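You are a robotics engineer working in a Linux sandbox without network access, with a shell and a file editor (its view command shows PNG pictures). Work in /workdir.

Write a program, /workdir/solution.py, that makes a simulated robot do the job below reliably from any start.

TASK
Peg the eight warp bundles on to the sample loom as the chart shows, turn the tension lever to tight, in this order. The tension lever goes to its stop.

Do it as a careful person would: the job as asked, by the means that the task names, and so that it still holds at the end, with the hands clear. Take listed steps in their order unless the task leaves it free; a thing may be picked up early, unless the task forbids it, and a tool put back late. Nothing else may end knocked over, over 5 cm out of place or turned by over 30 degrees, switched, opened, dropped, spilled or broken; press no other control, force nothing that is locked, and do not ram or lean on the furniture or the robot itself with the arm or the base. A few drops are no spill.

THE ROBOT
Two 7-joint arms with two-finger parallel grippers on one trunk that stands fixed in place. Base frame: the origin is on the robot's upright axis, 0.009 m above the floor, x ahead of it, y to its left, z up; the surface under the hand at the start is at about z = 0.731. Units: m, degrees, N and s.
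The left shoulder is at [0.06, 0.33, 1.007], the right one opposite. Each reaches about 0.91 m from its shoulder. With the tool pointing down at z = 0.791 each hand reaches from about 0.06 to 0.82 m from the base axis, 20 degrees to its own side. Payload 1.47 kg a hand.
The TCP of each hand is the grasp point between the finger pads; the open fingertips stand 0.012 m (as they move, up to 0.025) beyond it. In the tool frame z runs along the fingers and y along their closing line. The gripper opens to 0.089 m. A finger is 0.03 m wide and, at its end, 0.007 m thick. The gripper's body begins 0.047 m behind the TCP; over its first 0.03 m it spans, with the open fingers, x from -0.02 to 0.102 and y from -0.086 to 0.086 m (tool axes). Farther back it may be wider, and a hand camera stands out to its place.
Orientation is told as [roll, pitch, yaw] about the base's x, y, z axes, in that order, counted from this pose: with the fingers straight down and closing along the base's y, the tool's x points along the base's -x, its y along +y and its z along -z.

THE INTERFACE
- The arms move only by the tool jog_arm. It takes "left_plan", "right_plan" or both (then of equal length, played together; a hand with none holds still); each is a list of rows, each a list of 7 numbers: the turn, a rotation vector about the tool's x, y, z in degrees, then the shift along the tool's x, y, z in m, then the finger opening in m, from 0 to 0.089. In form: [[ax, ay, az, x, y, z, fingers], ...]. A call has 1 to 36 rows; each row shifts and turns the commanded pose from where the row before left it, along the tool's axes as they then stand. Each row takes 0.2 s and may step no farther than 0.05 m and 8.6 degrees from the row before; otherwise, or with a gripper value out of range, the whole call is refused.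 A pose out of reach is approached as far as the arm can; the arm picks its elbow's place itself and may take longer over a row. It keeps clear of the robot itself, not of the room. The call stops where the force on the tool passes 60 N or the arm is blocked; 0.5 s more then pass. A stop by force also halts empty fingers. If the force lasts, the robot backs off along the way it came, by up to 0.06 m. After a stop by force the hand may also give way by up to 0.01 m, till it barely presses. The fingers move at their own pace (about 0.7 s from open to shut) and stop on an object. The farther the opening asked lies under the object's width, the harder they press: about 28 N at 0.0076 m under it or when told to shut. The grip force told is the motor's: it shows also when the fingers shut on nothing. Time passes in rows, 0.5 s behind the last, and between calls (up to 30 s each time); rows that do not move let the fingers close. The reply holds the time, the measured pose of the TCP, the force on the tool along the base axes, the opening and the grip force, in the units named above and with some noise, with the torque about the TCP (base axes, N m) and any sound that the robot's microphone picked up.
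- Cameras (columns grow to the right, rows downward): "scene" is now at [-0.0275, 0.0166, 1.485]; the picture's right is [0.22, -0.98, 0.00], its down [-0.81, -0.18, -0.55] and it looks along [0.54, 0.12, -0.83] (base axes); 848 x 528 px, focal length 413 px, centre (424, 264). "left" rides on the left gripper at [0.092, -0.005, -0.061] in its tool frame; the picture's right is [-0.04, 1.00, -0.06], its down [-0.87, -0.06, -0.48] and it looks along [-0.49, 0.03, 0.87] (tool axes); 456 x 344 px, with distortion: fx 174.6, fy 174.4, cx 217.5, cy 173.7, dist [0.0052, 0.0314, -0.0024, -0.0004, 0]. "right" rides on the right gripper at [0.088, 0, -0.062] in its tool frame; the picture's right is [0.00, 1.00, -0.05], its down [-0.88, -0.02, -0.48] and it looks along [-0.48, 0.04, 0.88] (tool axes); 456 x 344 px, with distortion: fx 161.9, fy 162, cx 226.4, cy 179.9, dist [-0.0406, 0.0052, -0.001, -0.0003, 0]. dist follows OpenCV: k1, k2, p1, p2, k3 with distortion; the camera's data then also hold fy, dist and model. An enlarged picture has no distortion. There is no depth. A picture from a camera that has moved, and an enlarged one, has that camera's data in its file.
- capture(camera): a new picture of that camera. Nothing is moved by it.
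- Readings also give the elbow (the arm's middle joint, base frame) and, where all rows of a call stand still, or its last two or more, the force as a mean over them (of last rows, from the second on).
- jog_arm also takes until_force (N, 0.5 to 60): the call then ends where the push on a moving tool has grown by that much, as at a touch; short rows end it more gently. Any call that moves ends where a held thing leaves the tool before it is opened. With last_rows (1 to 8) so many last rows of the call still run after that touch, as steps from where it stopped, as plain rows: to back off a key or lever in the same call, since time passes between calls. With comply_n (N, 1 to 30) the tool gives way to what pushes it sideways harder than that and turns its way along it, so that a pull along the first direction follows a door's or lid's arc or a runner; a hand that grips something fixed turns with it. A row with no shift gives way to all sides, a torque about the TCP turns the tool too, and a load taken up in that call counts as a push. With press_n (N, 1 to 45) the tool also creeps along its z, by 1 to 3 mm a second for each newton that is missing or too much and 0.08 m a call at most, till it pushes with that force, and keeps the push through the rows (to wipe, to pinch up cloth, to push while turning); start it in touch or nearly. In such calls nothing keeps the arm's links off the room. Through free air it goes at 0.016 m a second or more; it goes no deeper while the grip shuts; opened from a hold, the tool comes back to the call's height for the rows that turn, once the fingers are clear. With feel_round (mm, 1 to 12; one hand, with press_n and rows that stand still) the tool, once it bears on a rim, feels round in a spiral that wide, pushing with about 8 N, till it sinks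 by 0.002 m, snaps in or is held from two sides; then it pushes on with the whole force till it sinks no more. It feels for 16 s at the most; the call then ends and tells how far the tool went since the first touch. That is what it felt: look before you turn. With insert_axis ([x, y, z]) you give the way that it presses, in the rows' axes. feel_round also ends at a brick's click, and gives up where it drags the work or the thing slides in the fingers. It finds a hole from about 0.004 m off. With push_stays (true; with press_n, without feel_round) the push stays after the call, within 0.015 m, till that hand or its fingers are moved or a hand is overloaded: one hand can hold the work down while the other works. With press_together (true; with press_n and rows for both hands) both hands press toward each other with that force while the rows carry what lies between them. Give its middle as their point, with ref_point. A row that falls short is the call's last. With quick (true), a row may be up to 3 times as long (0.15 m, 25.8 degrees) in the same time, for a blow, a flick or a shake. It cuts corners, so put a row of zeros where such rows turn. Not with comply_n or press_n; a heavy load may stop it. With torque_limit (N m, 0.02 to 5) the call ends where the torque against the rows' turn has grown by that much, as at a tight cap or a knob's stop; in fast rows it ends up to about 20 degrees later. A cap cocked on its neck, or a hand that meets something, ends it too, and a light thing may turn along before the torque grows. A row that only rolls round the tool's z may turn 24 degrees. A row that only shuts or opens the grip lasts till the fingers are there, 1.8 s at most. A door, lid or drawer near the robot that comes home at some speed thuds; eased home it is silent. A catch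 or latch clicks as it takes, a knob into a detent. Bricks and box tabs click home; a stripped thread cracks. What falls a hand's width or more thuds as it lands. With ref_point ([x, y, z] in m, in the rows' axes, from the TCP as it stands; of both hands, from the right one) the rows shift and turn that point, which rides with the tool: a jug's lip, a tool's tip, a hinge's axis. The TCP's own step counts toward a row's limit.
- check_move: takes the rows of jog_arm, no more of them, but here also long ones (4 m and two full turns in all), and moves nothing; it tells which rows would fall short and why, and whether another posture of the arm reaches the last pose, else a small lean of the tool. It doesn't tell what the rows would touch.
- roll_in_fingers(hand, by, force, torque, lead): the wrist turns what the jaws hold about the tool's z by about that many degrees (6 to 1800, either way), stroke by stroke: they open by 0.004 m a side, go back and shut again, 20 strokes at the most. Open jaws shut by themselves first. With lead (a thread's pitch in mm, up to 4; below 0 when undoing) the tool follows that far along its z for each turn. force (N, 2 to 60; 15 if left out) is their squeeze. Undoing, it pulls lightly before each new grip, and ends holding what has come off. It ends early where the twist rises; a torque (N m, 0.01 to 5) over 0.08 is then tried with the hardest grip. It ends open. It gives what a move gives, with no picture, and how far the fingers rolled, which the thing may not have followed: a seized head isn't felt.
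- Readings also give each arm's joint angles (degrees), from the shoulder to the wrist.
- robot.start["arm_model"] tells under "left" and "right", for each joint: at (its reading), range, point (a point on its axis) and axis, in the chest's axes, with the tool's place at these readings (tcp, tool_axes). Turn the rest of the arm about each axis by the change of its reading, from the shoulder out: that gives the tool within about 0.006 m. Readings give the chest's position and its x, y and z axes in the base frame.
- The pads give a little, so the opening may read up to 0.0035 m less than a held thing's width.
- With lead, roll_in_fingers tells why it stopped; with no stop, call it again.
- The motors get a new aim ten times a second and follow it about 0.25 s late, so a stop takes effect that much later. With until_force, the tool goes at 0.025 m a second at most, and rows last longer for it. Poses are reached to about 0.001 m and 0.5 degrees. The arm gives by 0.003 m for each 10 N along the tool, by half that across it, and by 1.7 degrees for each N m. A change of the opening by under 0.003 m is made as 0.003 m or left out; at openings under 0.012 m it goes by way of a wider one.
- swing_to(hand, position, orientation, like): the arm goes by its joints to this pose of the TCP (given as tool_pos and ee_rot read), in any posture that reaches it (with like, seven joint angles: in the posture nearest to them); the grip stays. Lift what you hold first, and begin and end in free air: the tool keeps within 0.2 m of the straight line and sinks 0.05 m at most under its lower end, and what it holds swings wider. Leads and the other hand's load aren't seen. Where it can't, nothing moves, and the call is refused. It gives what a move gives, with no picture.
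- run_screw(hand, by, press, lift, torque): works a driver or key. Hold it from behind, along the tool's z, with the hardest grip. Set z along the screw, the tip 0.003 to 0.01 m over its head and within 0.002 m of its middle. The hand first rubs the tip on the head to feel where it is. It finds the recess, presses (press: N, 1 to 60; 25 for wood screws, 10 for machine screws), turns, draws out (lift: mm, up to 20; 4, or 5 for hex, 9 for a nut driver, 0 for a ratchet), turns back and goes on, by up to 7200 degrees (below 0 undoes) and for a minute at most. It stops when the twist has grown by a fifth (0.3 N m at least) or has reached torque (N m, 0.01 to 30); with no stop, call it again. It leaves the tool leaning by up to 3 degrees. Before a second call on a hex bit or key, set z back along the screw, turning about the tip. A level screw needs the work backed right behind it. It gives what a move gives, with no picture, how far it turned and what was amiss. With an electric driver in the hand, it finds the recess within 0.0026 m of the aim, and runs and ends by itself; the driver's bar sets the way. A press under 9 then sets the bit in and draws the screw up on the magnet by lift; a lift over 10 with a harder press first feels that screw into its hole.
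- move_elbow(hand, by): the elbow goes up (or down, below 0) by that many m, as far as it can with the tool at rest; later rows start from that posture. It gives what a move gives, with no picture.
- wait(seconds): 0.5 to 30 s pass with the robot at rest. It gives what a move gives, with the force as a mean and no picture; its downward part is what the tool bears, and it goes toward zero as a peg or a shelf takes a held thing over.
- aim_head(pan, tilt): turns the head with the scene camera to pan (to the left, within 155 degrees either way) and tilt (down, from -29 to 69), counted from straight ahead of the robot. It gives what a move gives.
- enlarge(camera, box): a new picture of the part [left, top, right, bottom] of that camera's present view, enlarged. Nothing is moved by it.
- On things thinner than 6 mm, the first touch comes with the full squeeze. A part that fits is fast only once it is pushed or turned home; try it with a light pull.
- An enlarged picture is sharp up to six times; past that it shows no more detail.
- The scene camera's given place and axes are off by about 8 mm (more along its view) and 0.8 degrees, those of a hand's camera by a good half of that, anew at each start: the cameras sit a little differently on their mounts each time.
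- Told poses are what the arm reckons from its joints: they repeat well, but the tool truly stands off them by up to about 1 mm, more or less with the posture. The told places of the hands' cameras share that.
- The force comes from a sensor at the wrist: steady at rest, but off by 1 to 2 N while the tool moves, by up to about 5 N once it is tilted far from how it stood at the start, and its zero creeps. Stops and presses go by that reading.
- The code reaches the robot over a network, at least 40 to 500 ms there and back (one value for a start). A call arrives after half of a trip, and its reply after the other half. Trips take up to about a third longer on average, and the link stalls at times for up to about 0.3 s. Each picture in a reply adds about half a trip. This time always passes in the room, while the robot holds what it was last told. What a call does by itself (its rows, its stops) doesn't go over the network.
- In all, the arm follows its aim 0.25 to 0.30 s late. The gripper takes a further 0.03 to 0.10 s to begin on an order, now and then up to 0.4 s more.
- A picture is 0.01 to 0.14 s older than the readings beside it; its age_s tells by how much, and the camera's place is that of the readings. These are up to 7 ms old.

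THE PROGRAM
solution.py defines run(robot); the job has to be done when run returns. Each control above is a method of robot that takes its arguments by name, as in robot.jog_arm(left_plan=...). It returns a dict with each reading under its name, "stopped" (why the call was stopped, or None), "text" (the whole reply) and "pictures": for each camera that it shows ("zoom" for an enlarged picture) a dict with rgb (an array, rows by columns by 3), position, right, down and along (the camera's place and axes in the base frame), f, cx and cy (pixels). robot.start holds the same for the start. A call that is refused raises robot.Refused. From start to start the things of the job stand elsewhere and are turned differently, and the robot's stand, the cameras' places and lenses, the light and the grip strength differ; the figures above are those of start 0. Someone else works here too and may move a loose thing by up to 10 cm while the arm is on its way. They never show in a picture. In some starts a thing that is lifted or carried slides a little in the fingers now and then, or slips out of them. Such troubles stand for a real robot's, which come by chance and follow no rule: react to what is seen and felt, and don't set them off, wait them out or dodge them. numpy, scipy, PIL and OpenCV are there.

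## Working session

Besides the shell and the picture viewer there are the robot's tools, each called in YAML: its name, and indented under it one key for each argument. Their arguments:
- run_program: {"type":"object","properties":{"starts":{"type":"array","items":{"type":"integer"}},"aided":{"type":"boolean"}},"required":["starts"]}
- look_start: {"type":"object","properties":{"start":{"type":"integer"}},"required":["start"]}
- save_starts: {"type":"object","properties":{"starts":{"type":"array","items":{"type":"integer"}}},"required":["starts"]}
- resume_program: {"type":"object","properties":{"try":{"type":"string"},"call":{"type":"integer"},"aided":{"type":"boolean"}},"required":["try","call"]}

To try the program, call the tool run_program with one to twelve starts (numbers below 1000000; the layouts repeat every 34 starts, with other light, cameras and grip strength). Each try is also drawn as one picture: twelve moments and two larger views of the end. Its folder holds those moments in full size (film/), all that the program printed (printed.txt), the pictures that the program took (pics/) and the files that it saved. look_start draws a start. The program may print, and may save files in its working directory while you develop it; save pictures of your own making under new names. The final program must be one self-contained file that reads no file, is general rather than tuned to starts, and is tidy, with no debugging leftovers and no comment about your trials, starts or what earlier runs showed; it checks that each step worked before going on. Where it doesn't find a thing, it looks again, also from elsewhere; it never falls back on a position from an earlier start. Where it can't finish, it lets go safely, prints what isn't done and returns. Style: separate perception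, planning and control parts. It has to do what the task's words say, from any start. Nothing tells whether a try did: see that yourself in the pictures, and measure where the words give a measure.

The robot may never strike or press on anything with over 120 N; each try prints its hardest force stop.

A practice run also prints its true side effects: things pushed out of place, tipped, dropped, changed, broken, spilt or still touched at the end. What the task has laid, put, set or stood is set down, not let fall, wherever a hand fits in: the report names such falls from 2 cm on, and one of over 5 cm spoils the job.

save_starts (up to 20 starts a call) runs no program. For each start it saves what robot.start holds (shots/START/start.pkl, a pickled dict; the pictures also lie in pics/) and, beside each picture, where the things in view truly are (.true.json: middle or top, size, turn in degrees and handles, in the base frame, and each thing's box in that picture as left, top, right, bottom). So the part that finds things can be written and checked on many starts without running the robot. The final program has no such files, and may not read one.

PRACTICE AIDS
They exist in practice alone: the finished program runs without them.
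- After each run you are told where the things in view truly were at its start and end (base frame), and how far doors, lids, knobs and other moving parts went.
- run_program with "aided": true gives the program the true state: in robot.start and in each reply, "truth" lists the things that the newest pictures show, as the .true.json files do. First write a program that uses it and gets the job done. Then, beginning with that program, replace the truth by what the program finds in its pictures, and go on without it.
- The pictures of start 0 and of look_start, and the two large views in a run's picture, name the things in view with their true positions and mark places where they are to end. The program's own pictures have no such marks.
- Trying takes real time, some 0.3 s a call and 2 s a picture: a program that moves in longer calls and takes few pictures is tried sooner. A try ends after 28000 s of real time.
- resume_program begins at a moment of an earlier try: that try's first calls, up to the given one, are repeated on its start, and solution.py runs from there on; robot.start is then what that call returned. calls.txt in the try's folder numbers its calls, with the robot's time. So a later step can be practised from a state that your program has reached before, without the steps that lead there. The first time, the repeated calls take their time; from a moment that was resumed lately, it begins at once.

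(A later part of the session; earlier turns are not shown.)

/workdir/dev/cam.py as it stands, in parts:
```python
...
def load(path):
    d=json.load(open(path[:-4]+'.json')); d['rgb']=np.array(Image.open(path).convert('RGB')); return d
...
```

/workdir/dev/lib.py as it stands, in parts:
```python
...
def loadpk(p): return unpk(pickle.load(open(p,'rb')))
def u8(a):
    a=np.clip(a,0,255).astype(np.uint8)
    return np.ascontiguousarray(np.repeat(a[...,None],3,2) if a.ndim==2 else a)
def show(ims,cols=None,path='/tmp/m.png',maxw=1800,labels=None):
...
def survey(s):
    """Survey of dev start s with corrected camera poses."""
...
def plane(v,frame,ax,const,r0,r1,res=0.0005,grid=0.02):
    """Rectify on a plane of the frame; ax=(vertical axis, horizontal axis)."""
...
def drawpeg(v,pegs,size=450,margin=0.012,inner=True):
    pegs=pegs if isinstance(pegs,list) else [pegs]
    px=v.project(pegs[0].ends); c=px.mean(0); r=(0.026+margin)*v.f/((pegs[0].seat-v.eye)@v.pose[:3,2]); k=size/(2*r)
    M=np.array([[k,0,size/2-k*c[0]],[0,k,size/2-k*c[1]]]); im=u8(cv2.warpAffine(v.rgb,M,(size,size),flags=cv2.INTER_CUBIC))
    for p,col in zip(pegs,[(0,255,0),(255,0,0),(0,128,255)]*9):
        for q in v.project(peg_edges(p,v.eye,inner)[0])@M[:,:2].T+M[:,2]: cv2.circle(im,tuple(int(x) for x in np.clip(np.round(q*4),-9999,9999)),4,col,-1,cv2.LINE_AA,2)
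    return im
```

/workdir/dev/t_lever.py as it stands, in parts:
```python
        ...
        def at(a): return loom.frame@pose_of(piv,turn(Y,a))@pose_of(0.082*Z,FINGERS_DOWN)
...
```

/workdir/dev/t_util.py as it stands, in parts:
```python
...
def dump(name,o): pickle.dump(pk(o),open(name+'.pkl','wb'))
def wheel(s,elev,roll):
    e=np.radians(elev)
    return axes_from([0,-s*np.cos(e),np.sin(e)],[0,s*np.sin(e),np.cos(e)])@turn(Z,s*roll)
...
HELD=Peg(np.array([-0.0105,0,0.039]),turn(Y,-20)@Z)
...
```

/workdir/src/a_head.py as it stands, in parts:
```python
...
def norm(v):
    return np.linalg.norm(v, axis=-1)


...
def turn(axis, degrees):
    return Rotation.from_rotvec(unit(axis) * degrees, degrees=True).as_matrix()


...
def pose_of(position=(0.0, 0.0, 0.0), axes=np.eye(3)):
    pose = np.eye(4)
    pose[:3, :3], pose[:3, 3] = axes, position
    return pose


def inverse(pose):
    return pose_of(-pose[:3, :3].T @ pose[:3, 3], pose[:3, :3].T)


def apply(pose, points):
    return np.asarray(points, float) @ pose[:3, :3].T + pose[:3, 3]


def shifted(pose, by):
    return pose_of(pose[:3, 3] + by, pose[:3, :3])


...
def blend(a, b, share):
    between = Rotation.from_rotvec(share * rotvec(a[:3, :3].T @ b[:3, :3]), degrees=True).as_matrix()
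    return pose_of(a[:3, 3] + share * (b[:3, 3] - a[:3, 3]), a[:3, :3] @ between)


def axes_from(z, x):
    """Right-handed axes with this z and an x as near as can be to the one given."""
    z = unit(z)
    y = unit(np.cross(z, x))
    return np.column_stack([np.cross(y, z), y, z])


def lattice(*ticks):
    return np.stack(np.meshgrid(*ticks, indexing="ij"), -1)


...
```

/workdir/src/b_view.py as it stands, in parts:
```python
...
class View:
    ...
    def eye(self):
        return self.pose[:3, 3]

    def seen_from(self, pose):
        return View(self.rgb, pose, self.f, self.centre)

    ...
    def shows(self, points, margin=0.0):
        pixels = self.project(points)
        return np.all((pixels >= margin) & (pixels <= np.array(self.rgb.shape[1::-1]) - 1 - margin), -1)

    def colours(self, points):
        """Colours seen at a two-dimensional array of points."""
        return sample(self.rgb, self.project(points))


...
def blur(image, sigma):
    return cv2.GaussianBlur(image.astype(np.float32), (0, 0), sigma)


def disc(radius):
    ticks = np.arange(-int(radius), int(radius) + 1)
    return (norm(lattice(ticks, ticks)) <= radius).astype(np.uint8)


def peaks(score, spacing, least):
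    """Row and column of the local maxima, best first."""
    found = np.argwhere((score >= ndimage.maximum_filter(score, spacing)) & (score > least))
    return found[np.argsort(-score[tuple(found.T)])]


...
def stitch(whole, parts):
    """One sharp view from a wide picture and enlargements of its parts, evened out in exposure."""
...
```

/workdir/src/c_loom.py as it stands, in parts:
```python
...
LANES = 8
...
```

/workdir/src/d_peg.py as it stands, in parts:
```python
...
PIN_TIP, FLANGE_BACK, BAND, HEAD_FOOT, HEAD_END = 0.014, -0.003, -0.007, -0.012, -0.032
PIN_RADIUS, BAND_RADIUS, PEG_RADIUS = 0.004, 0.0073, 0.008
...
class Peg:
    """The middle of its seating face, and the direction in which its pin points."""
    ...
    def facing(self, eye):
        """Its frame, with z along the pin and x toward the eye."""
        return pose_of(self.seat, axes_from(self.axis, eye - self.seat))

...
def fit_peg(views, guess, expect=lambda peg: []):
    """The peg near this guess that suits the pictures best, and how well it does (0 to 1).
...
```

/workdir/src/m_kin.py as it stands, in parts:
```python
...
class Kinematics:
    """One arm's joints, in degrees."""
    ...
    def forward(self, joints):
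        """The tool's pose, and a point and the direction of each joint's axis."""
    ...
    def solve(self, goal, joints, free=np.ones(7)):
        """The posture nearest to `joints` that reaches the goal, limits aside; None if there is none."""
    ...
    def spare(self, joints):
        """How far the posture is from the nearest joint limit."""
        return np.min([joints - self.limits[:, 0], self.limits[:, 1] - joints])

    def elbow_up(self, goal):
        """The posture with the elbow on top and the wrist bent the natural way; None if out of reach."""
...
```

View /tmp/m.png

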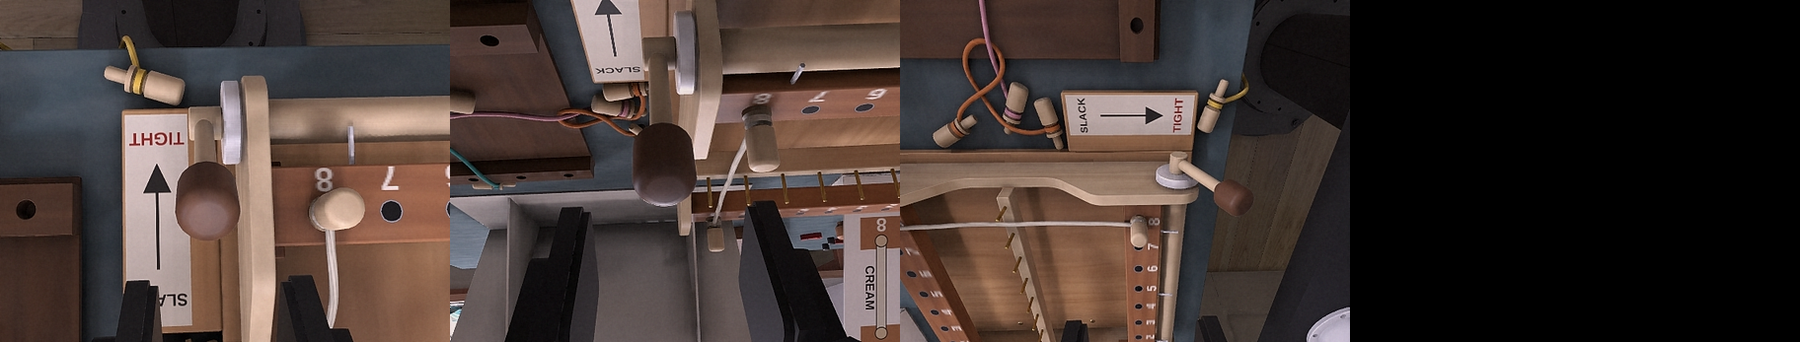

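```bash
cd /workdir && rm -f /tmp/m.png; python -c "
exec(open('dev/lib.py').read())
ims=[]
for s in (0,1,2,3,4,5):
    d=survey(s)
    for h,sg in (('left',1),('right',-1)):
        t=d['side',h,0]; v=stitch(t[0],t[1:]); 
        ims.append(plane(v,d['loom'].frame,(0,1),-0.064,(-0.13,0.38),tuple(sorted((sg*0.08,sg*0.55))),0.00105,1.0)); print(round(v.f),end=' ')
show(ims,4)
"
```

```text
545 577 532 555 528 554 530 539 547 525 506 550 
```

View /tmp/m.png

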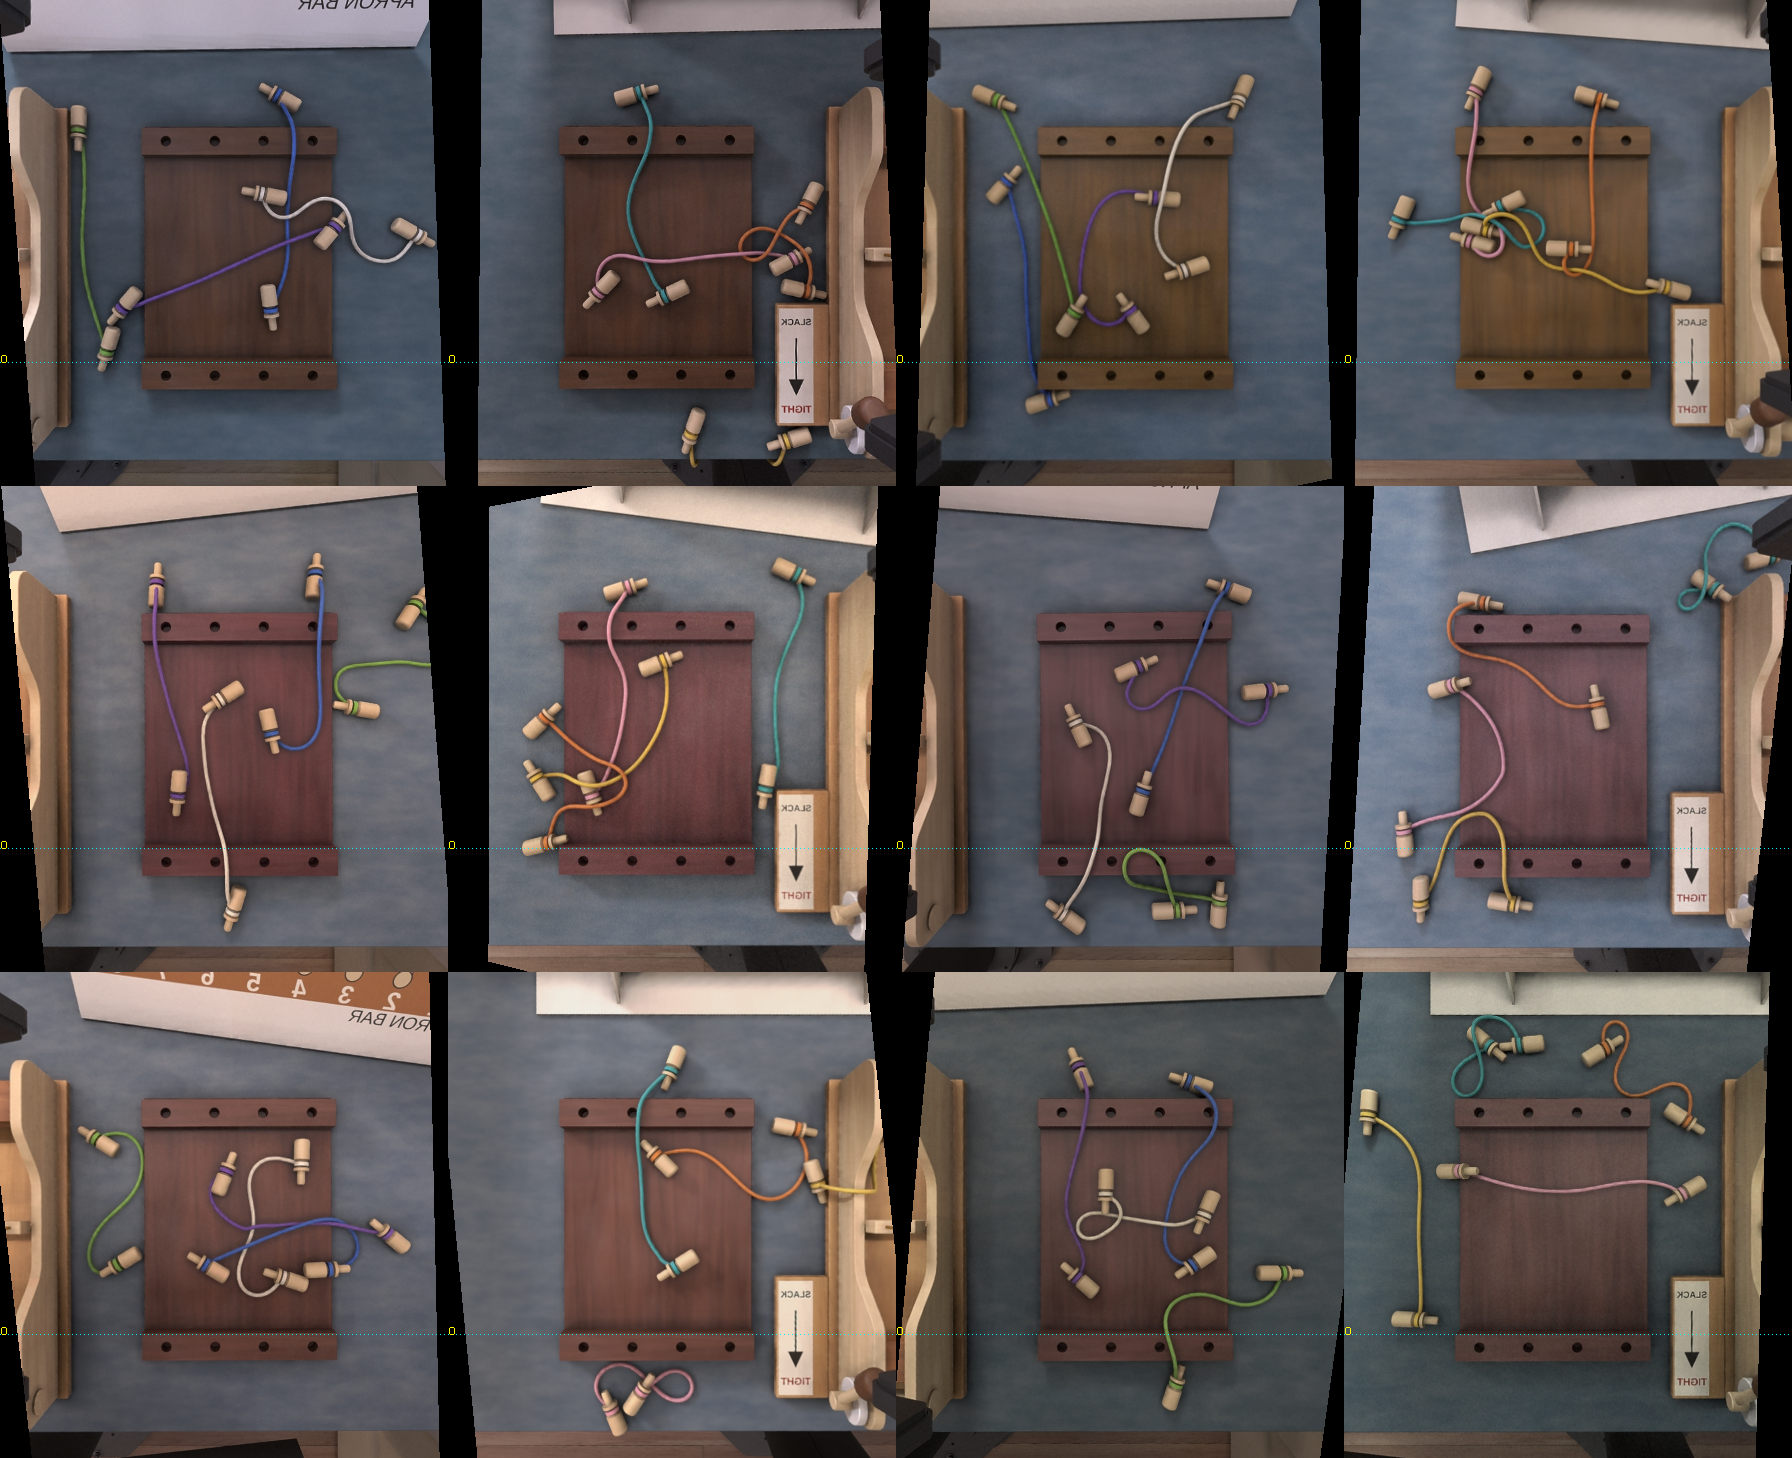

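```bash
cd /workdir && cat > src/e_table.py <<'EOF'
# ======================================================================================
# Perception: the bundles on the table (all in the loom's frame)
# ======================================================================================

TABLE = -0.075
LYING = TABLE + 0.011
CELL = 0.001


def lying(peg):
    return [(peg.at(HEAD_FOOT)[2] - LYING) / 0.005, peg.axis[2] / 0.15]


def peg_colours(view, peg):
    """The colours of the peg's head, band and pin, on the side that faces the eye."""
    frame = peg.facing(view.eye)
    angles = np.radians(np.linspace(-40, 40, 9))
    spokes = np.column_stack([np.cos(angles), np.sin(angles), 0 * angles])
    parts = ((PEG_RADIUS, HEAD_FOOT - 0.008, HEAD_FOOT - 0.002), (BAND_RADIUS, BAND - 0.0007, BAND + 0.0007),
             (PIN_RADIUS, 0.006, PIN_TIP - 0.003))
    return [np.median(view.colours(apply(frame, radius * spokes[:, None] + np.outer(np.linspace(first, last, 5), Z))),
                      (0, 1)) + 1.0 for radius, first, last in parts]


def peg_stencil(direction):
    """Weights that answer to a bright peg, pointing this way, on a darker ground."""
    ticks = np.arange(-34, 35) * CELL
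    along, across = np.moveaxis(lattice(ticks, ticks) @ turn(Z, direction)[:2, :2], -1, 0)
    along, across = along + HEAD_FOOT, np.abs(across)
    stencil = np.zeros(along.shape, np.float32)
    for first, last, radius, beyond in ((HEAD_END, HEAD_FOOT, PEG_RADIUS, along < 0.0),
                                        (0.002, PIN_TIP, PIN_RADIUS, along > 0.003)):
        outside = np.maximum(np.maximum(first - along, along - last), across - radius)
        body, halo = (outside < -0.001) & (outside > -0.005), (outside > 0.001) & (outside < 0.004) & beyond
        halo &= (across > radius) | (np.abs(along - BAND) > 0.01)
        stencil += body / body.sum() - halo / halo.sum()
    return stencil


def find_pegs(view, points):
    """The pegs lying within this lattice of points, best fitting first."""
    rgb = view.colours(points) + 8.0
    tone = np.log(np.minimum(rgb[..., 0], 1.25 * rgb[..., 1]))
    directions = np.arange(0, 360, 12)
    answers = []
    for direction in directions:
        stencil = peg_stencil(direction)
        mean, square = (cv2.filter2D(image, -1, np.abs(stencil) / 4) for image in (tone, tone ** 2))
        answers.append(cv2.filter2D(tone, -1, stencil / 4) / np.sqrt(np.maximum(square - mean ** 2, 0.0) + 0.1 ** 2))
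    fits = []
    for i, j in peaks(np.max(answers, 0) * view.shows(points), 9, 0.42)[:40]:
        axis = turn(Z, directions[np.argmax([answer[i, j] for answer in answers])]) @ X
        guess = Peg(points[i, j] - HEAD_FOOT * axis, axis)
        fits.append(fit_peg([view], guess, lying) + (np.max(answers, 0)[i, j],))
    return fits
EOF
cat > dev/e_pegs.py <<'EOF'
exec(open('/workdir/dev/lib.py').read())
res={}
for s in range(12):
    d=survey(s); lo=d['loom']
    for h,sg in (('left',1),('right',-1)):
        t=d['side',h,0]; v=stitch(t[0],t[1:]); v=v.seen_from(inverse(lo.frame)@v.pose)
        P=lattice(np.arange(-0.12,0.38,CELL),sg*0.33+np.arange(-0.25,0.25,CELL),[LYING])[:,:,0]
        t0=time.time(); fits=find_pegs(v,P); fits.sort(key=lambda f:-f[1]); keep=[]
        for f in fits:
            if all(norm(f[0].at(HEAD_FOOT)-k[0].at(HEAD_FOOT))>0.011 for k in keep): keep.append(f)
        print(s,h,len(fits),round(time.time()-t0,1),' '.join(f'{f[1]:.2f}/{f[2]:.2f}' for f in keep[:11]))
        res[s,h]=[(f[0].seat,f[0].axis,f[1],f[2],peg_colours(v,f[0]),drawpeg(v,f[0],150,0.005,False)) for f in keep]
pickle.dump(res,open('/tmp/pegs.pkl','wb'))
EOF
python dev/e_pegs.py
```

```text
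0 left 40 5.9 0.89/0.91 0.89/0.86 0.87/0.83 0.87/0.92 0.87/0.86 0.80/0.86 0.78/0.91 0.77/0.76 0.47/0.80 0.43/0.54 0.35/0.62
0 right 40 6.0 0.91/0.88 0.90/0.82 0.85/0.90 0.83/0.83 0.83/0.88 0.83/0.89 0.83/0.94 0.83/0.84 0.41/0.66 0.40/0.60 0.36/0.56
1 left 40 5.6 0.83/0.85 0.82/0.91 0.82/0.94 0.80/0.89 0.77/0.84 0.74/0.86 0.74/0.94 0.70/0.84 0.35/0.57 0.35/0.59 0.35/0.63
1 right 40 5.4 0.85/0.88 0.83/0.86 0.80/0.86 0.80/0.85 0.79/0.83 0.71/0.74 0.68/0.84 0.67/0.73 0.43/0.61 0.42/0.63 0.40/0.63
2 left 40 5.5 0.87/0.85 0.87/0.96 0.87/0.88 0.85/0.88 0.83/0.80 0.79/0.81 0.73/0.81 0.46/0.77 0.40/0.64 0.36/0.58 0.36/0.62
2 right 40 5.4 0.86/0.94 0.85/0.92 0.83/0.86 0.80/0.80 0.79/0.89 0.79/0.89 0.77/0.78 0.75/0.74 0.47/0.57 0.41/0.70 0.41/0.63
3 left 40 5.1 0.88/0.89 0.86/0.93 0.86/0.89 0.86/0.93 0.83/0.91 0.82/0.86 0.82/0.90 0.78/0.88 0.34/0.63 0.34/0.57 0.33/0.58
3 right 40 5.1 0.88/0.92 0.84/0.87 0.83/0.85 0.82/0.81 0.81/0.70 0.78/0.87 0.73/0.70 0.40/0.60 0.37/0.57 0.35/0.63 0.33/0.57
4 left 40 5.2 0.88/0.94 0.87/0.94 0.87/0.95 0.85/0.95 0.84/0.90 0.82/0.89 0.82/0.91 0.81/0.93 0.43/0.75 0.41/0.58 0.39/0.55
4 right 40 5.3 0.85/0.91 0.84/0.95 0.84/0.84 0.81/0.79 0.80/0.89 0.80/0.79 0.76/0.86 0.41/0.70 0.37/0.58 0.37/0.62 0.37/0.58
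5 left 40 5.2 0.87/0.92 0.87/0.95 0.86/0.94 0.85/0.86 0.79/0.90 0.78/0.76 0.77/0.83 0.75/0.83 0.36/0.59 0.35/0.59 0.34/0.64
5 right 40 5.1 0.84/0.80 0.82/0.90 0.82/0.78 0.81/0.96 0.80/0.91 0.78/0.82 0.78/0.93 0.69/0.76 0.38/0.65 0.34/0.55 0.33/0.58
6 left 40 5.4 0.87/0.93 0.87/0.80 0.84/0.90 0.84/0.94 0.78/0.86 0.77/0.89 0.73/0.87 0.73/0.81 0.41/0.55 0.34/0.60 0.34/0.62
6 right 40 5.0 0.87/0.92 0.84/0.91 0.83/0.84 0.82/0.84 0.80/0.78 0.79/0.79 0.78/0.81 0.70/0.71 0.38/0.61 0.38/0.57 0.38/0.64
7 left 40 5.3 0.87/0.90 0.83/0.90 0.83/0.88 0.82/0.91 0.82/0.85 0.82/0.88 0.78/0.88 0.71/0.78 0.46/0.60 0.45/0.67 0.37/0.60
7 right 40 5.5 0.85/0.87 0.85/0.92 0.83/0.84 0.82/0.88 0.78/0.87 0.77/0.80 0.75/0.79 0.73/0.81 0.41/0.56 0.38/0.61 0.38/0.56
8 left 40 5.6 0.83/0.92 0.83/0.84 0.79/0.86 0.76/0.78 0.74/0.82 0.72/0.83 0.71/0.90 0.66/0.82 0.47/0.53 0.45/0.64 0.34/0.55
8 right 40 5.5 0.85/0.91 0.82/0.92 0.81/0.87 0.81/0.82 0.80/0.92 0.76/0.80 0.71/0.71 0.66/0.78 0.34/0.57 0.34/0.64 0.34/0.58
9 left 40 5.2 0.86/0.93 0.86/0.94 0.80/0.87 0.80/0.83 0.78/0.69 0.77/0.87 0.71/0.91 0.70/0.86 0.42/0.62 0.36/0.62 0.35/0.58
9 right 40 5.2 0.89/0.89 0.86/0.91 0.85/0.86 0.83/0.89 0.83/0.93 0.82/0.94 0.77/0.88 0.75/0.86 0.40/0.63 0.38/0.69 0.37/0.61
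10 left 40 5.2 0.84/0.91 0.82/0.83 0.79/0.91 0.74/0.75 0.72/0.90 0.71/0.83 0.65/0.79 0.36/0.60 0.36/0.55 0.33/0.55 0.33/0.57
10 right 40 5.0 0.87/0.95 0.87/0.93 0.83/0.77 0.82/0.83 0.80/0.88 0.79/0.77 0.78/0.81 0.73/0.80 0.40/0.63 0.38/0.58 0.36/0.66
11 left 40 4.9 0.87/0.91 0.84/0.87 0.84/0.92 0.82/0.86 0.81/0.85 0.76/0.85 0.75/0.84 0.67/0.79 0.40/0.54 0.36/0.71 0.36/0.59
11 right 40 4.9 0.87/0.91 0.85/0.90 0.83/0.80 0.78/0.91 0.73/0.90 0.73/0.80 0.73/0.87 0.51/0.84 0.42/0.59 0.40/0.56 0.39/0.57
```

```bash
cd /workdir
rm -f /tmp/m.png; python -c "
exec(open('dev/lib.py').read())
res=pickle.load(open('/tmp/pegs.pkl','rb'))
im=np.zeros((700,900,3),np.uint8); im2=im.copy()
for k,v in res.items():
    for f in v:
        if f[2]<0.5: continue
        head,band,pin=f[4]; r=band/head*[1,0.85,0.68]; r=r/r.sum(); a=r[0]-r[1]; b=(r[0]+r[1])/2-r[2]
        cv2.circle(im,(int(450+a*900),int(380-b*900)),4,tuple(float(x) for x in band),-1)
        r=head/head.sum(); cv2.circle(im,(int(450+(r[0]-r[1])*900)+300,int(380-((r[0]+r[1])/2-r[2])*900)+300),2,tuple(float(x) for x in head),-1)
low=sorted([f for v in res.values() for f in v if 0.45<f[2]<0.69],key=lambda f:f[2])
for i,f in enumerate(low[:24]): im2[(i//6)*150:(i//6+1)*150,(i%6)*150:(i%6+1)*150]=f[5]
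ch=np.hstack([cv2.resize(survey(s)['chart','left'].rgb,(450,342)) for s in (0,2,3,5)])
show([np.vstack([np.hstack([im,im2]),ch])])
"
```

```text
(no output)
```

View /tmp/m.png

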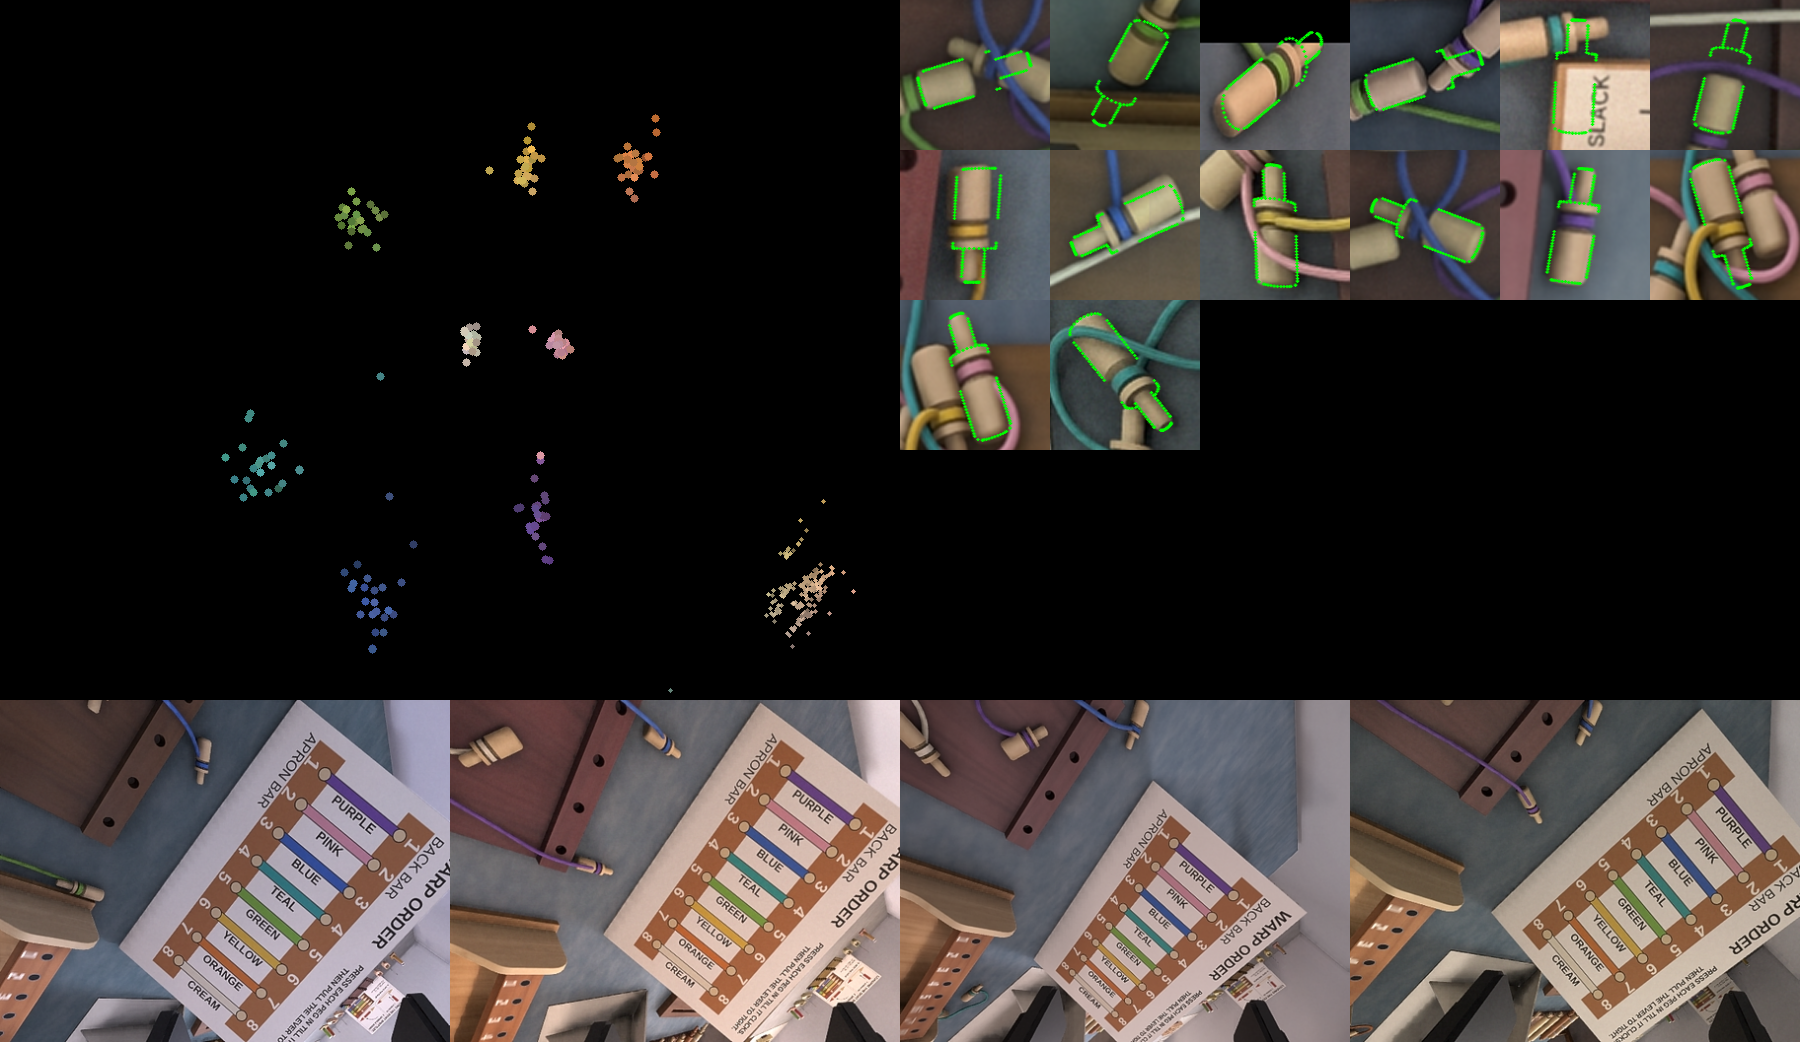

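```bash
cd /workdir && rm -f /tmp/m.png; python -c "
exec(open('dev/lib.py').read()); exec(open('dev/t_util.py').read())
d=loadpk('runs/011_start0/hang.pkl'); T=pose_of([0.4997,0.0194,1.4703],wheel(1,0,0))
a=plane(d[5],T,(2,1),-0.005,(-0.15,0.04),(-0.08,0.08),0.00028,0.01)
o=loadpk('runs/014_start0/out.pkl'); T=pose_of([0.5005,0.0753,1.2331],wheel(1,-10,0))
b=plane(o[1][0],T,(2,1),0.013,(-0.04,0.04),(-0.04,0.04),0.00014,0.005)
show([a,b])
"
```

```text
(no output)
```

View /tmp/m.png

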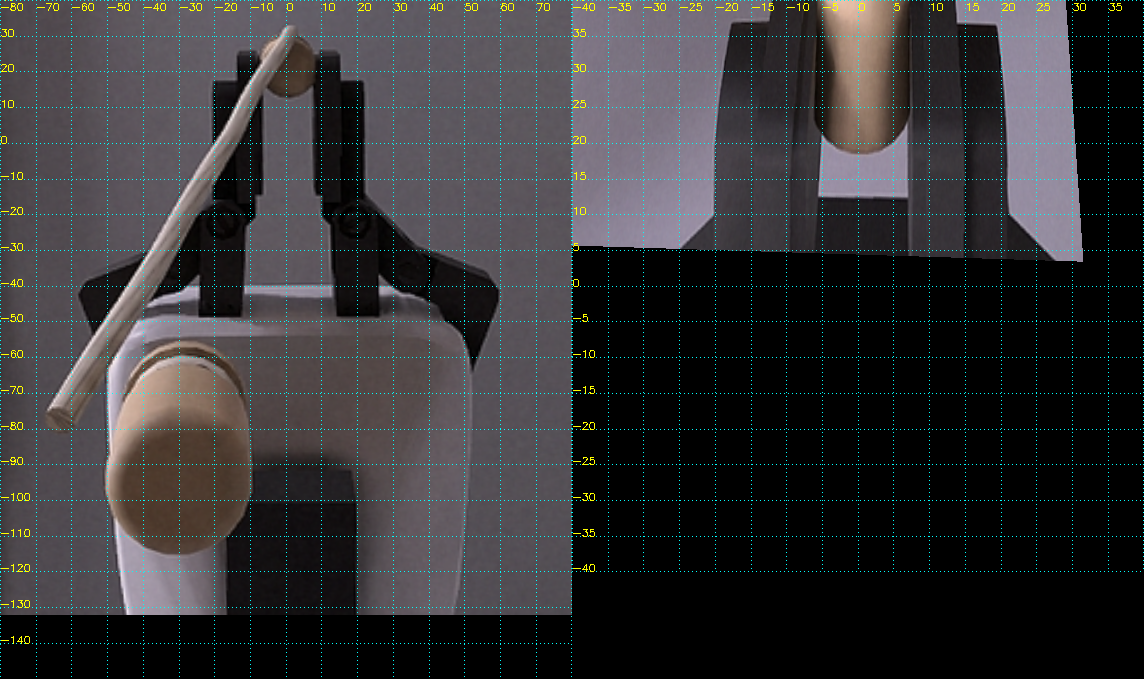

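```bash
cd /workdir
cat > dev/k_station.py <<'EOF'
exec(open('/workdir/dev/lib.py').read()); exec(open('/workdir/dev/t_util.py').read())
S=pickle.load(open('/workdir/shots/0/start.pkl','rb')); chest=pose_of(S['chest position'],np.array(S['chest axes']).T)
K={s:Kinematics(S['arm_model'][n],chest) for s,n in ((1,'left'),(-1,'right'))}
def sim(s,poses,q=None):
    k=K[s]; q=k.elbow_up(poses[0]) if q is None else q
    if q is None: return -99,None,0
    worst=99; low=9
    for a,b in zip(poses,poses[1:]):
        for t in np.linspace(0.2,1,5):
            q=k.solve(blend(a,b,t),q)
            if q is None: return -99,None,0
            worst=min(worst,k.spare(q),abs(q[3])-10); low=min(low,k.forward(q)[1][5,2])
    return worst,q,low
at=lambda p,ax: pose_of(np.array(p)-ax@HELD.at(BAND),ax)
if __name__=='__main__':
    print(K[1].limits.T, norm(K[1].points[5]-K[1].tool[:3,3]))
    for top in (1.49,1.53):
      for psi in (0,-15):
        print('top',top,'psi',psi)
        for x in (0.45,0.52,0.59):
            row=[]
            for y in (0,-0.1,-0.18,-0.26):
                F=pose_of([x,y,top],turn(Z,psi)); r=[]
                for s in (1,-1):
                    w,q,low=sim(s,[F@p for p in [at([0,s*0.07,-0.24],wheel(s,0,-180)),at([0,s*0.01,-0.28],wheel(s,78,-180)),at([0,0,-0.24],wheel(s,78,-180)),at([0,s*0.08,-0.12],wheel(s,35,-180)),at([0,0,0],wheel(s,0,-180)),at([0,s*.07,-.2],wheel(s,0,-90)),at([0,s*.045,-0.27],wheel(s,-10,0))]])
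                    r.append(round(w))
                row.append((*r,round(float(low),2)))
            print(x,row)
    for x in (0.31,0.39,0.47):
        for y in (-0.11,-0.05,0.0,0.05,0.15,0.28):
            r=[]
            for s in (1,-1):
                for dx in (0,0.23):
                    w=[]
                    for yaw in (-8,8):
                        g=at([x+dx,y,0.815],turn(Z,yaw)@wheel(s,-70,0)); w.append(sim(s,[shifted(g,0.15*Z),g])[0])
                    r.append(round(min(w)))
            print(x,y,'Lapron/Rback',r[0],r[3],' Lback/Rapron',r[1],r[2])
EOF
python dev/k_station.py
```

```text
[[-175. -116. -175.   -3. -175.  -95. -175.]
 [ 175.  118.  175.  181.  175.  178.  175.]] 0.25813949994419694
top 1.49 psi 0
0.45 [(25, 25, 0.95), (19, 28, 0.95), (17, 25, 0.95), (16, 23, 0.95)]
0.52 [(28, 28, 0.95), (24, 33, 0.95), (22, 32, 0.95), (-99, 30, 0.95)]
0.59 [(30, 30, 0.95), (-99, 30, 0.95), (-99, -99, 0.0), (-99, -99, 0.0)]
top 1.49 psi -15
0.45 [(34, 14, 0.95), (30, 22, 0.95), (28, 24, 0.95), (-99, 23, 0.95)]
0.52 [(27, 17, 0.95), (-99, 24, 0.95), (-99, 29, 0.95), (-99, 30, 0.95)]
0.59 [(-99, 21, 0.95), (-99, 26, 0.95), (-99, 31, 0.95), (-99, 35, 0.95)]
top 1.53 psi 0
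0.45 [(18, 18, 0.99), (15, 22, 0.99), (14, 24, 0.99), (-99, 25, 0.98)]
0.52 [(22, 22, 0.99), (20, 26, 0.99), (-99, 28, 0.99), (-99, -99, 0.0)]
0.59 [(-99, -99, 0.0), (-99, -99, 0.0), (-99, -99, 0.0), (-99, -99, 0.0)]
top 1.53 psi -15
0.45 [(26, 9, 0.99), (25, 15, 0.99), (-99, 18, 0.99), (-99, 21, 0.99)]
0.52 [(-99, 13, 0.99), (-99, 18, 0.99), (-99, 21, 0.99), (-99, 25, 0.99)]
0.59 [(-99, 17, 0.99), (-99, 21, 0.99), (-99, 25, 0.99), (-99, 25, 0.99)]
0.31 -0.11 Lapron/Rback 45 59  Lback/Rapron 73 15
0.31 -0.05 Lapron/Rback 35 63  Lback/Rapron 74 22
0.31 0.0 Lapron/Rback 28 68  Lback/Rapron 68 28
0.31 0.05 Lapron/Rback 22 74  Lback/Rapron 63 35
0.31 0.15 Lapron/Rback 12 65  Lback/Rapron 57 52
0.31 0.28 Lapron/Rback 10 -99  Lback/Rapron 55 80
0.39 -0.11 Lapron/Rback 56 77  Lback/Rapron 44 29
0.39 -0.05 Lapron/Rback 47 73  Lback/Rapron 59 35
0.39 0.0 Lapron/Rback 40 67  Lback/Rapron 67 40
0.39 0.05 Lapron/Rback 35 59  Lback/Rapron 73 47
0.39 0.15 Lapron/Rback 27 -99  Lback/Rapron 73 63
0.39 0.28 Lapron/Rback 25 -99  Lback/Rapron 61 67
0.47 -0.11 Lapron/Rback 69 47  Lback/Rapron -99 44
0.47 -0.05 Lapron/Rback 60 38  Lback/Rapron -99 49
0.47 0.0 Lapron/Rback 54 -99  Lback/Rapron -99 54
0.47 0.05 Lapron/Rback 49 -99  Lback/Rapron 38 60
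0.47 0.15 Lapron/Rback 42 -99  Lback/Rapron 50 76
0.47 0.28 Lapron/Rback 40 -99  Lback/Rapron 52 45
```

```bash
cd /workdir
cat > src/f_chart.py <<'EOF'
# ======================================================================================
# Perception: the chart and the lever
# ======================================================================================

def ladders(view):
    """Corner pixels of shapes on bright ground that enclose a row of large cells, as the chart's drawing does."""
    whiteness = blur(view.rgb, 0.5).min(-1)
    for level in np.linspace(0.9, 0.5, 9) * np.percentile(whiteness, 92):
        ink = cv2.dilate((whiteness < level).astype(np.uint8), disc(1))
        outlines, family = cv2.findContours(ink, cv2.RETR_CCOMP, cv2.CHAIN_APPROX_NONE)
        areas = np.array([cv2.contourArea(outline) for outline in outlines])
        for k in np.flatnonzero((areas > 0.015 * ink.size) & (areas < 0.8 * ink.size)):
            corners = cv2.approxPolyN(outlines[k].astype(np.float32), 4).reshape(-1, 2)
            cells = np.sum((family[0, :, 3] == k) & (areas > 0.025 * areas[k]))
            if cells >= LANES - 3 and areas[k] > 0.85 * cv2.contourArea(corners):
                yield corners


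def square_on(view, corners):
    """The drawing as seen from the front, with the back bar on top."""
    rays = view.rays(corners)
    front = axes_from(rays.mean(0), Z)
    up, right, _ = ((rays - rays.mean(0)) @ front).T
    clockwise = corners[np.argsort(np.arctan2(right, up) % (2 * np.pi))]
    matrix = cv2.getPerspectiveTransform(clockwise, np.float32([[400, 0], [400, 200], [0, 200], [0, 0]]))
    return cv2.warpPerspective(view.rgb, matrix, (400, 200))
EOF
rm -f /tmp/m.png; python -c "
exec(open('dev/lib.py').read())
ims=[]
for s in range(12):
    v=survey(s)['chart','left']; c=list(ladders(v)); print(s,len(c),end='; ')
    ims.append(square_on(v,c[len(c)//2]) if c else v.rgb[::2,::2])
show(ims,4)
"
```

```text
0 6; 1 3; 2 5; 3 3; 4 9; 5 5; 6 1; 7 5; 8 2; 9 5; 10 2; 11 4; 
```

View /tmp/m.png

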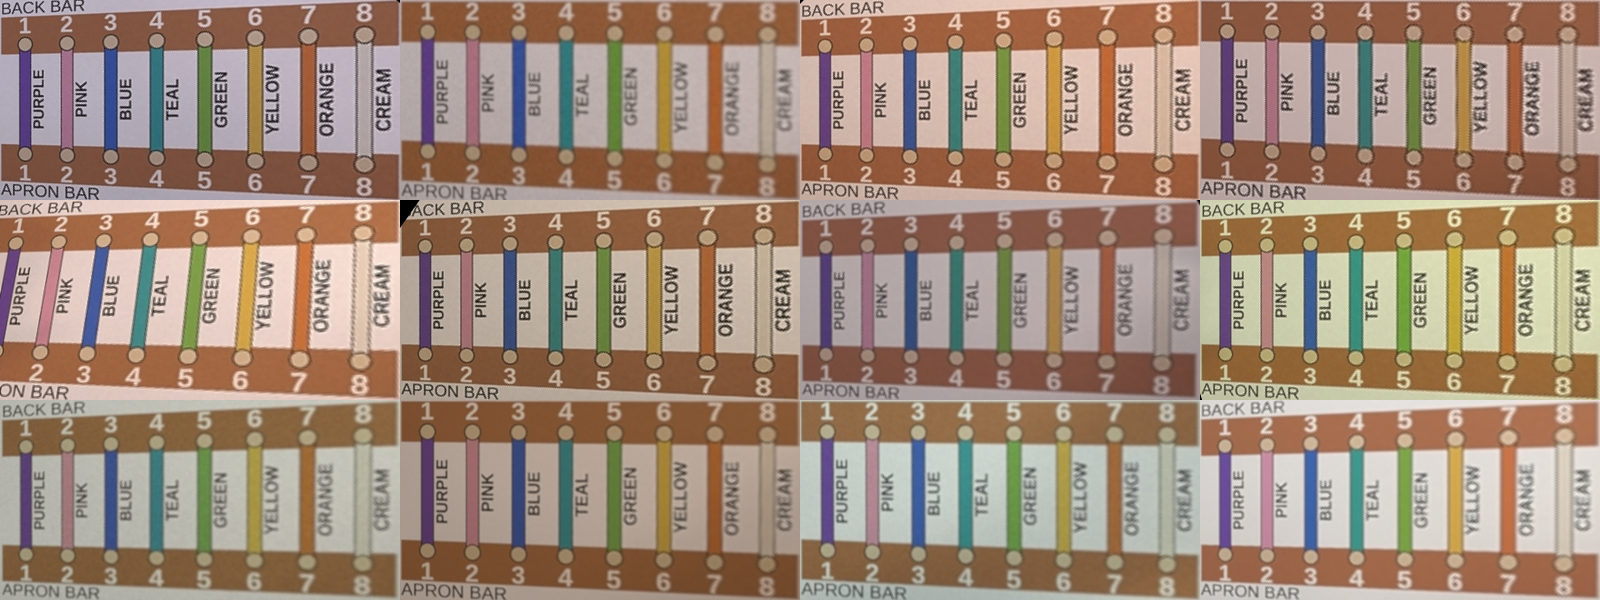

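```bash
cd /workdir && cat > src/f_chart.py <<'EOF'
# ======================================================================================
# Perception: the chart and its colours
# ======================================================================================

PEG_WOOD = np.array([1.0, 0.85, 0.68])


def tint(rgb):
    """Colour apart from brightness: the direction is the hue, the length grows with saturation."""
    red, green, blue = np.moveaxis(rgb / (np.sum(rgb, -1, keepdims=True) + 1e-6), -1, 0)
    chroma = np.stack([red - green, (red + green) / 2 - blue], -1)
    return chroma / np.sqrt(norm(chroma) + 0.1)[..., None]


def nearest_lane(rgb, palette):
    """The lane whose colour this is, and how far off it is."""
    gaps = norm(tint(rgb)[..., None, :] - tint(palette))
    return gaps.argmin(-1), gaps.min(-1)


def ladders(view):
    """Outlines of shapes on bright ground that enclose a row of large cells, as the chart's drawing does."""
    whiteness = blur(view.rgb, 0.5).min(-1)
    whiteness /= cv2.dilate(blur(whiteness, 1.5), disc(22)) + 1.0
    for level in np.arange(0.9, 0.5, -0.04):
        ink = cv2.dilate((whiteness < level).astype(np.uint8), disc(1))
        outlines, family = cv2.findContours(ink, cv2.RETR_CCOMP, cv2.CHAIN_APPROX_NONE)
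        areas = np.array([cv2.contourArea(outline) for outline in outlines])
        for k in np.flatnonzero((areas > 0.015 * ink.size) & (areas < 0.8 * ink.size)):
            if np.sum((family[0, :, 3] == k) & (areas > 0.02 * areas[k])) >= LANES - 3:
                yield outlines[k]


def square_on(view, outline):
    """The drawing between the outer corners of its two bars, seen from the front; None if it has no bars."""
    inside = cv2.drawContours(np.zeros(view.rgb.shape[:2], np.uint8), [outline], 0, 1, -1)
    tints = tint(blur(view.rgb, 0.6))
    rim = cv2.erode(inside, disc(3)) > cv2.erode(inside, disc(7))
    bars = cv2.morphologyEx(inside * (norm(tints - np.median(tints[rim], 0)) < 0.12), cv2.MORPH_OPEN, disc(1.5))
    if bars.sum() < 0.1 * inside.sum():
        return None
    corners = cv2.approxPolyN(cv2.findNonZero(bars).astype(np.float32), 4).reshape(-1, 2)
    rays = view.rays(corners)
    up, right, _ = ((rays - rays.mean(0)) @ axes_from(rays.mean(0), Z)).T
    clockwise = corners[np.argsort(np.arctan2(right, up) % (2 * np.pi))]
    matrix = cv2.getPerspectiveTransform(clockwise, np.float32([[400, 0], [400, 200], [0, 200], [0, 0]]))
    return cv2.warpPerspective(view.rgb, matrix, (400, 200))


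def read_chart(view):
    """The colours of lanes 1 to 8 against the white of the paper; None if the chart is not in view."""
    for outline in ladders(view):
        drawing = square_on(view, outline)
        if drawing is None:
            continue
        across = np.median(drawing[np.r_[48:64, 136:152]], 0)
        stripes = np.linspace(25, 367, LANES).round().astype(int)
        paper = np.median(across[stripes[:, None] + np.arange(-18, -12)], 1)
        palette = np.median(across[stripes[:, None] + np.arange(-2, 3)], 1) / (paper + 1.0)
        is_plain = norm(tint(paper) - tint(paper).mean(0)).max() < 0.06
        if is_plain and min(norm(a - b) for a, b in itertools.combinations(tint(palette), 2)) > 0.1:
            return palette
    return None


EOF
git mv src/f_chart.py src/e_chart.py 2>/dev/null || mv src/f_chart.py src/e_chart.py; mv src/e_table.py src/f_table.py
rm -f /tmp/m.png; python -c "
exec(open('dev/lib.py').read())
ims=[]; res=pickle.load(open('/tmp/pegs.pkl','rb')); im=np.zeros((600,800,3),np.uint8); pals={}
for s in range(12):
    v=survey(s)['chart','left']; c=list(ladders(v)); p=pals[s]=read_chart(v)
    a=u8(square_on(v,c[0])); a[::3,np.linspace(25,367,8).round().astype(int)]=0; ims.append(a)
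    for q in p: t=tint(q); cv2.drawMarker(im,(int(400+t[0]*480),int(300-t[1]*480)),(255,255,255),1,7)
    g=[]
    for h in ('left','right'):
        fs=[f[4] for f in res[s,h] if f[2]>0.5]; bal=PEG_WOOD/np.median([f[0]/f[0][0] for f in fs],0)
        for f in fs: t=tint(f[1]*bal); cv2.circle(im,(int(400+t[0]*480),int(300-t[1]*480)),3,tuple(float(x) for x in f[1]),-1)
        l,d=nearest_lane(np.array([f[1]*bal for f in fs]),p); g+=[''.join(map(str,np.sort(l))),round(float(d.max()),2)]
    print(s,len(c),g)
show([np.hstack([np.vstack([np.hstack(ims[i:i+3]) for i in (0,3,6,9)]),np.vstack([im,np.zeros((200,800,3))])])])
"
```

```text
0 10 ['00224477', 0.06, '11335566', 0.04]
1 10 ['00224477', 0.06, '11335566', 0.14]
2 7 ['0022477', 0.05, '11335566', 0.07]
3 8 ['00224477', 0.09, '1135566', 0.09]Traceback (most recent call last):
  File "<string>", line 7, in <module>
    for q in p: t=tint(q); cv2.drawMarker(im,(int(400+t[0]*480),int(300-t[1]*480)),(255,255,255),1,7)
             ^
TypeError: 'NoneType' object is not iterable
```

View /tmp/m.png

```text
The path /tmp/m.png does not exist. Please provide a valid path.
```

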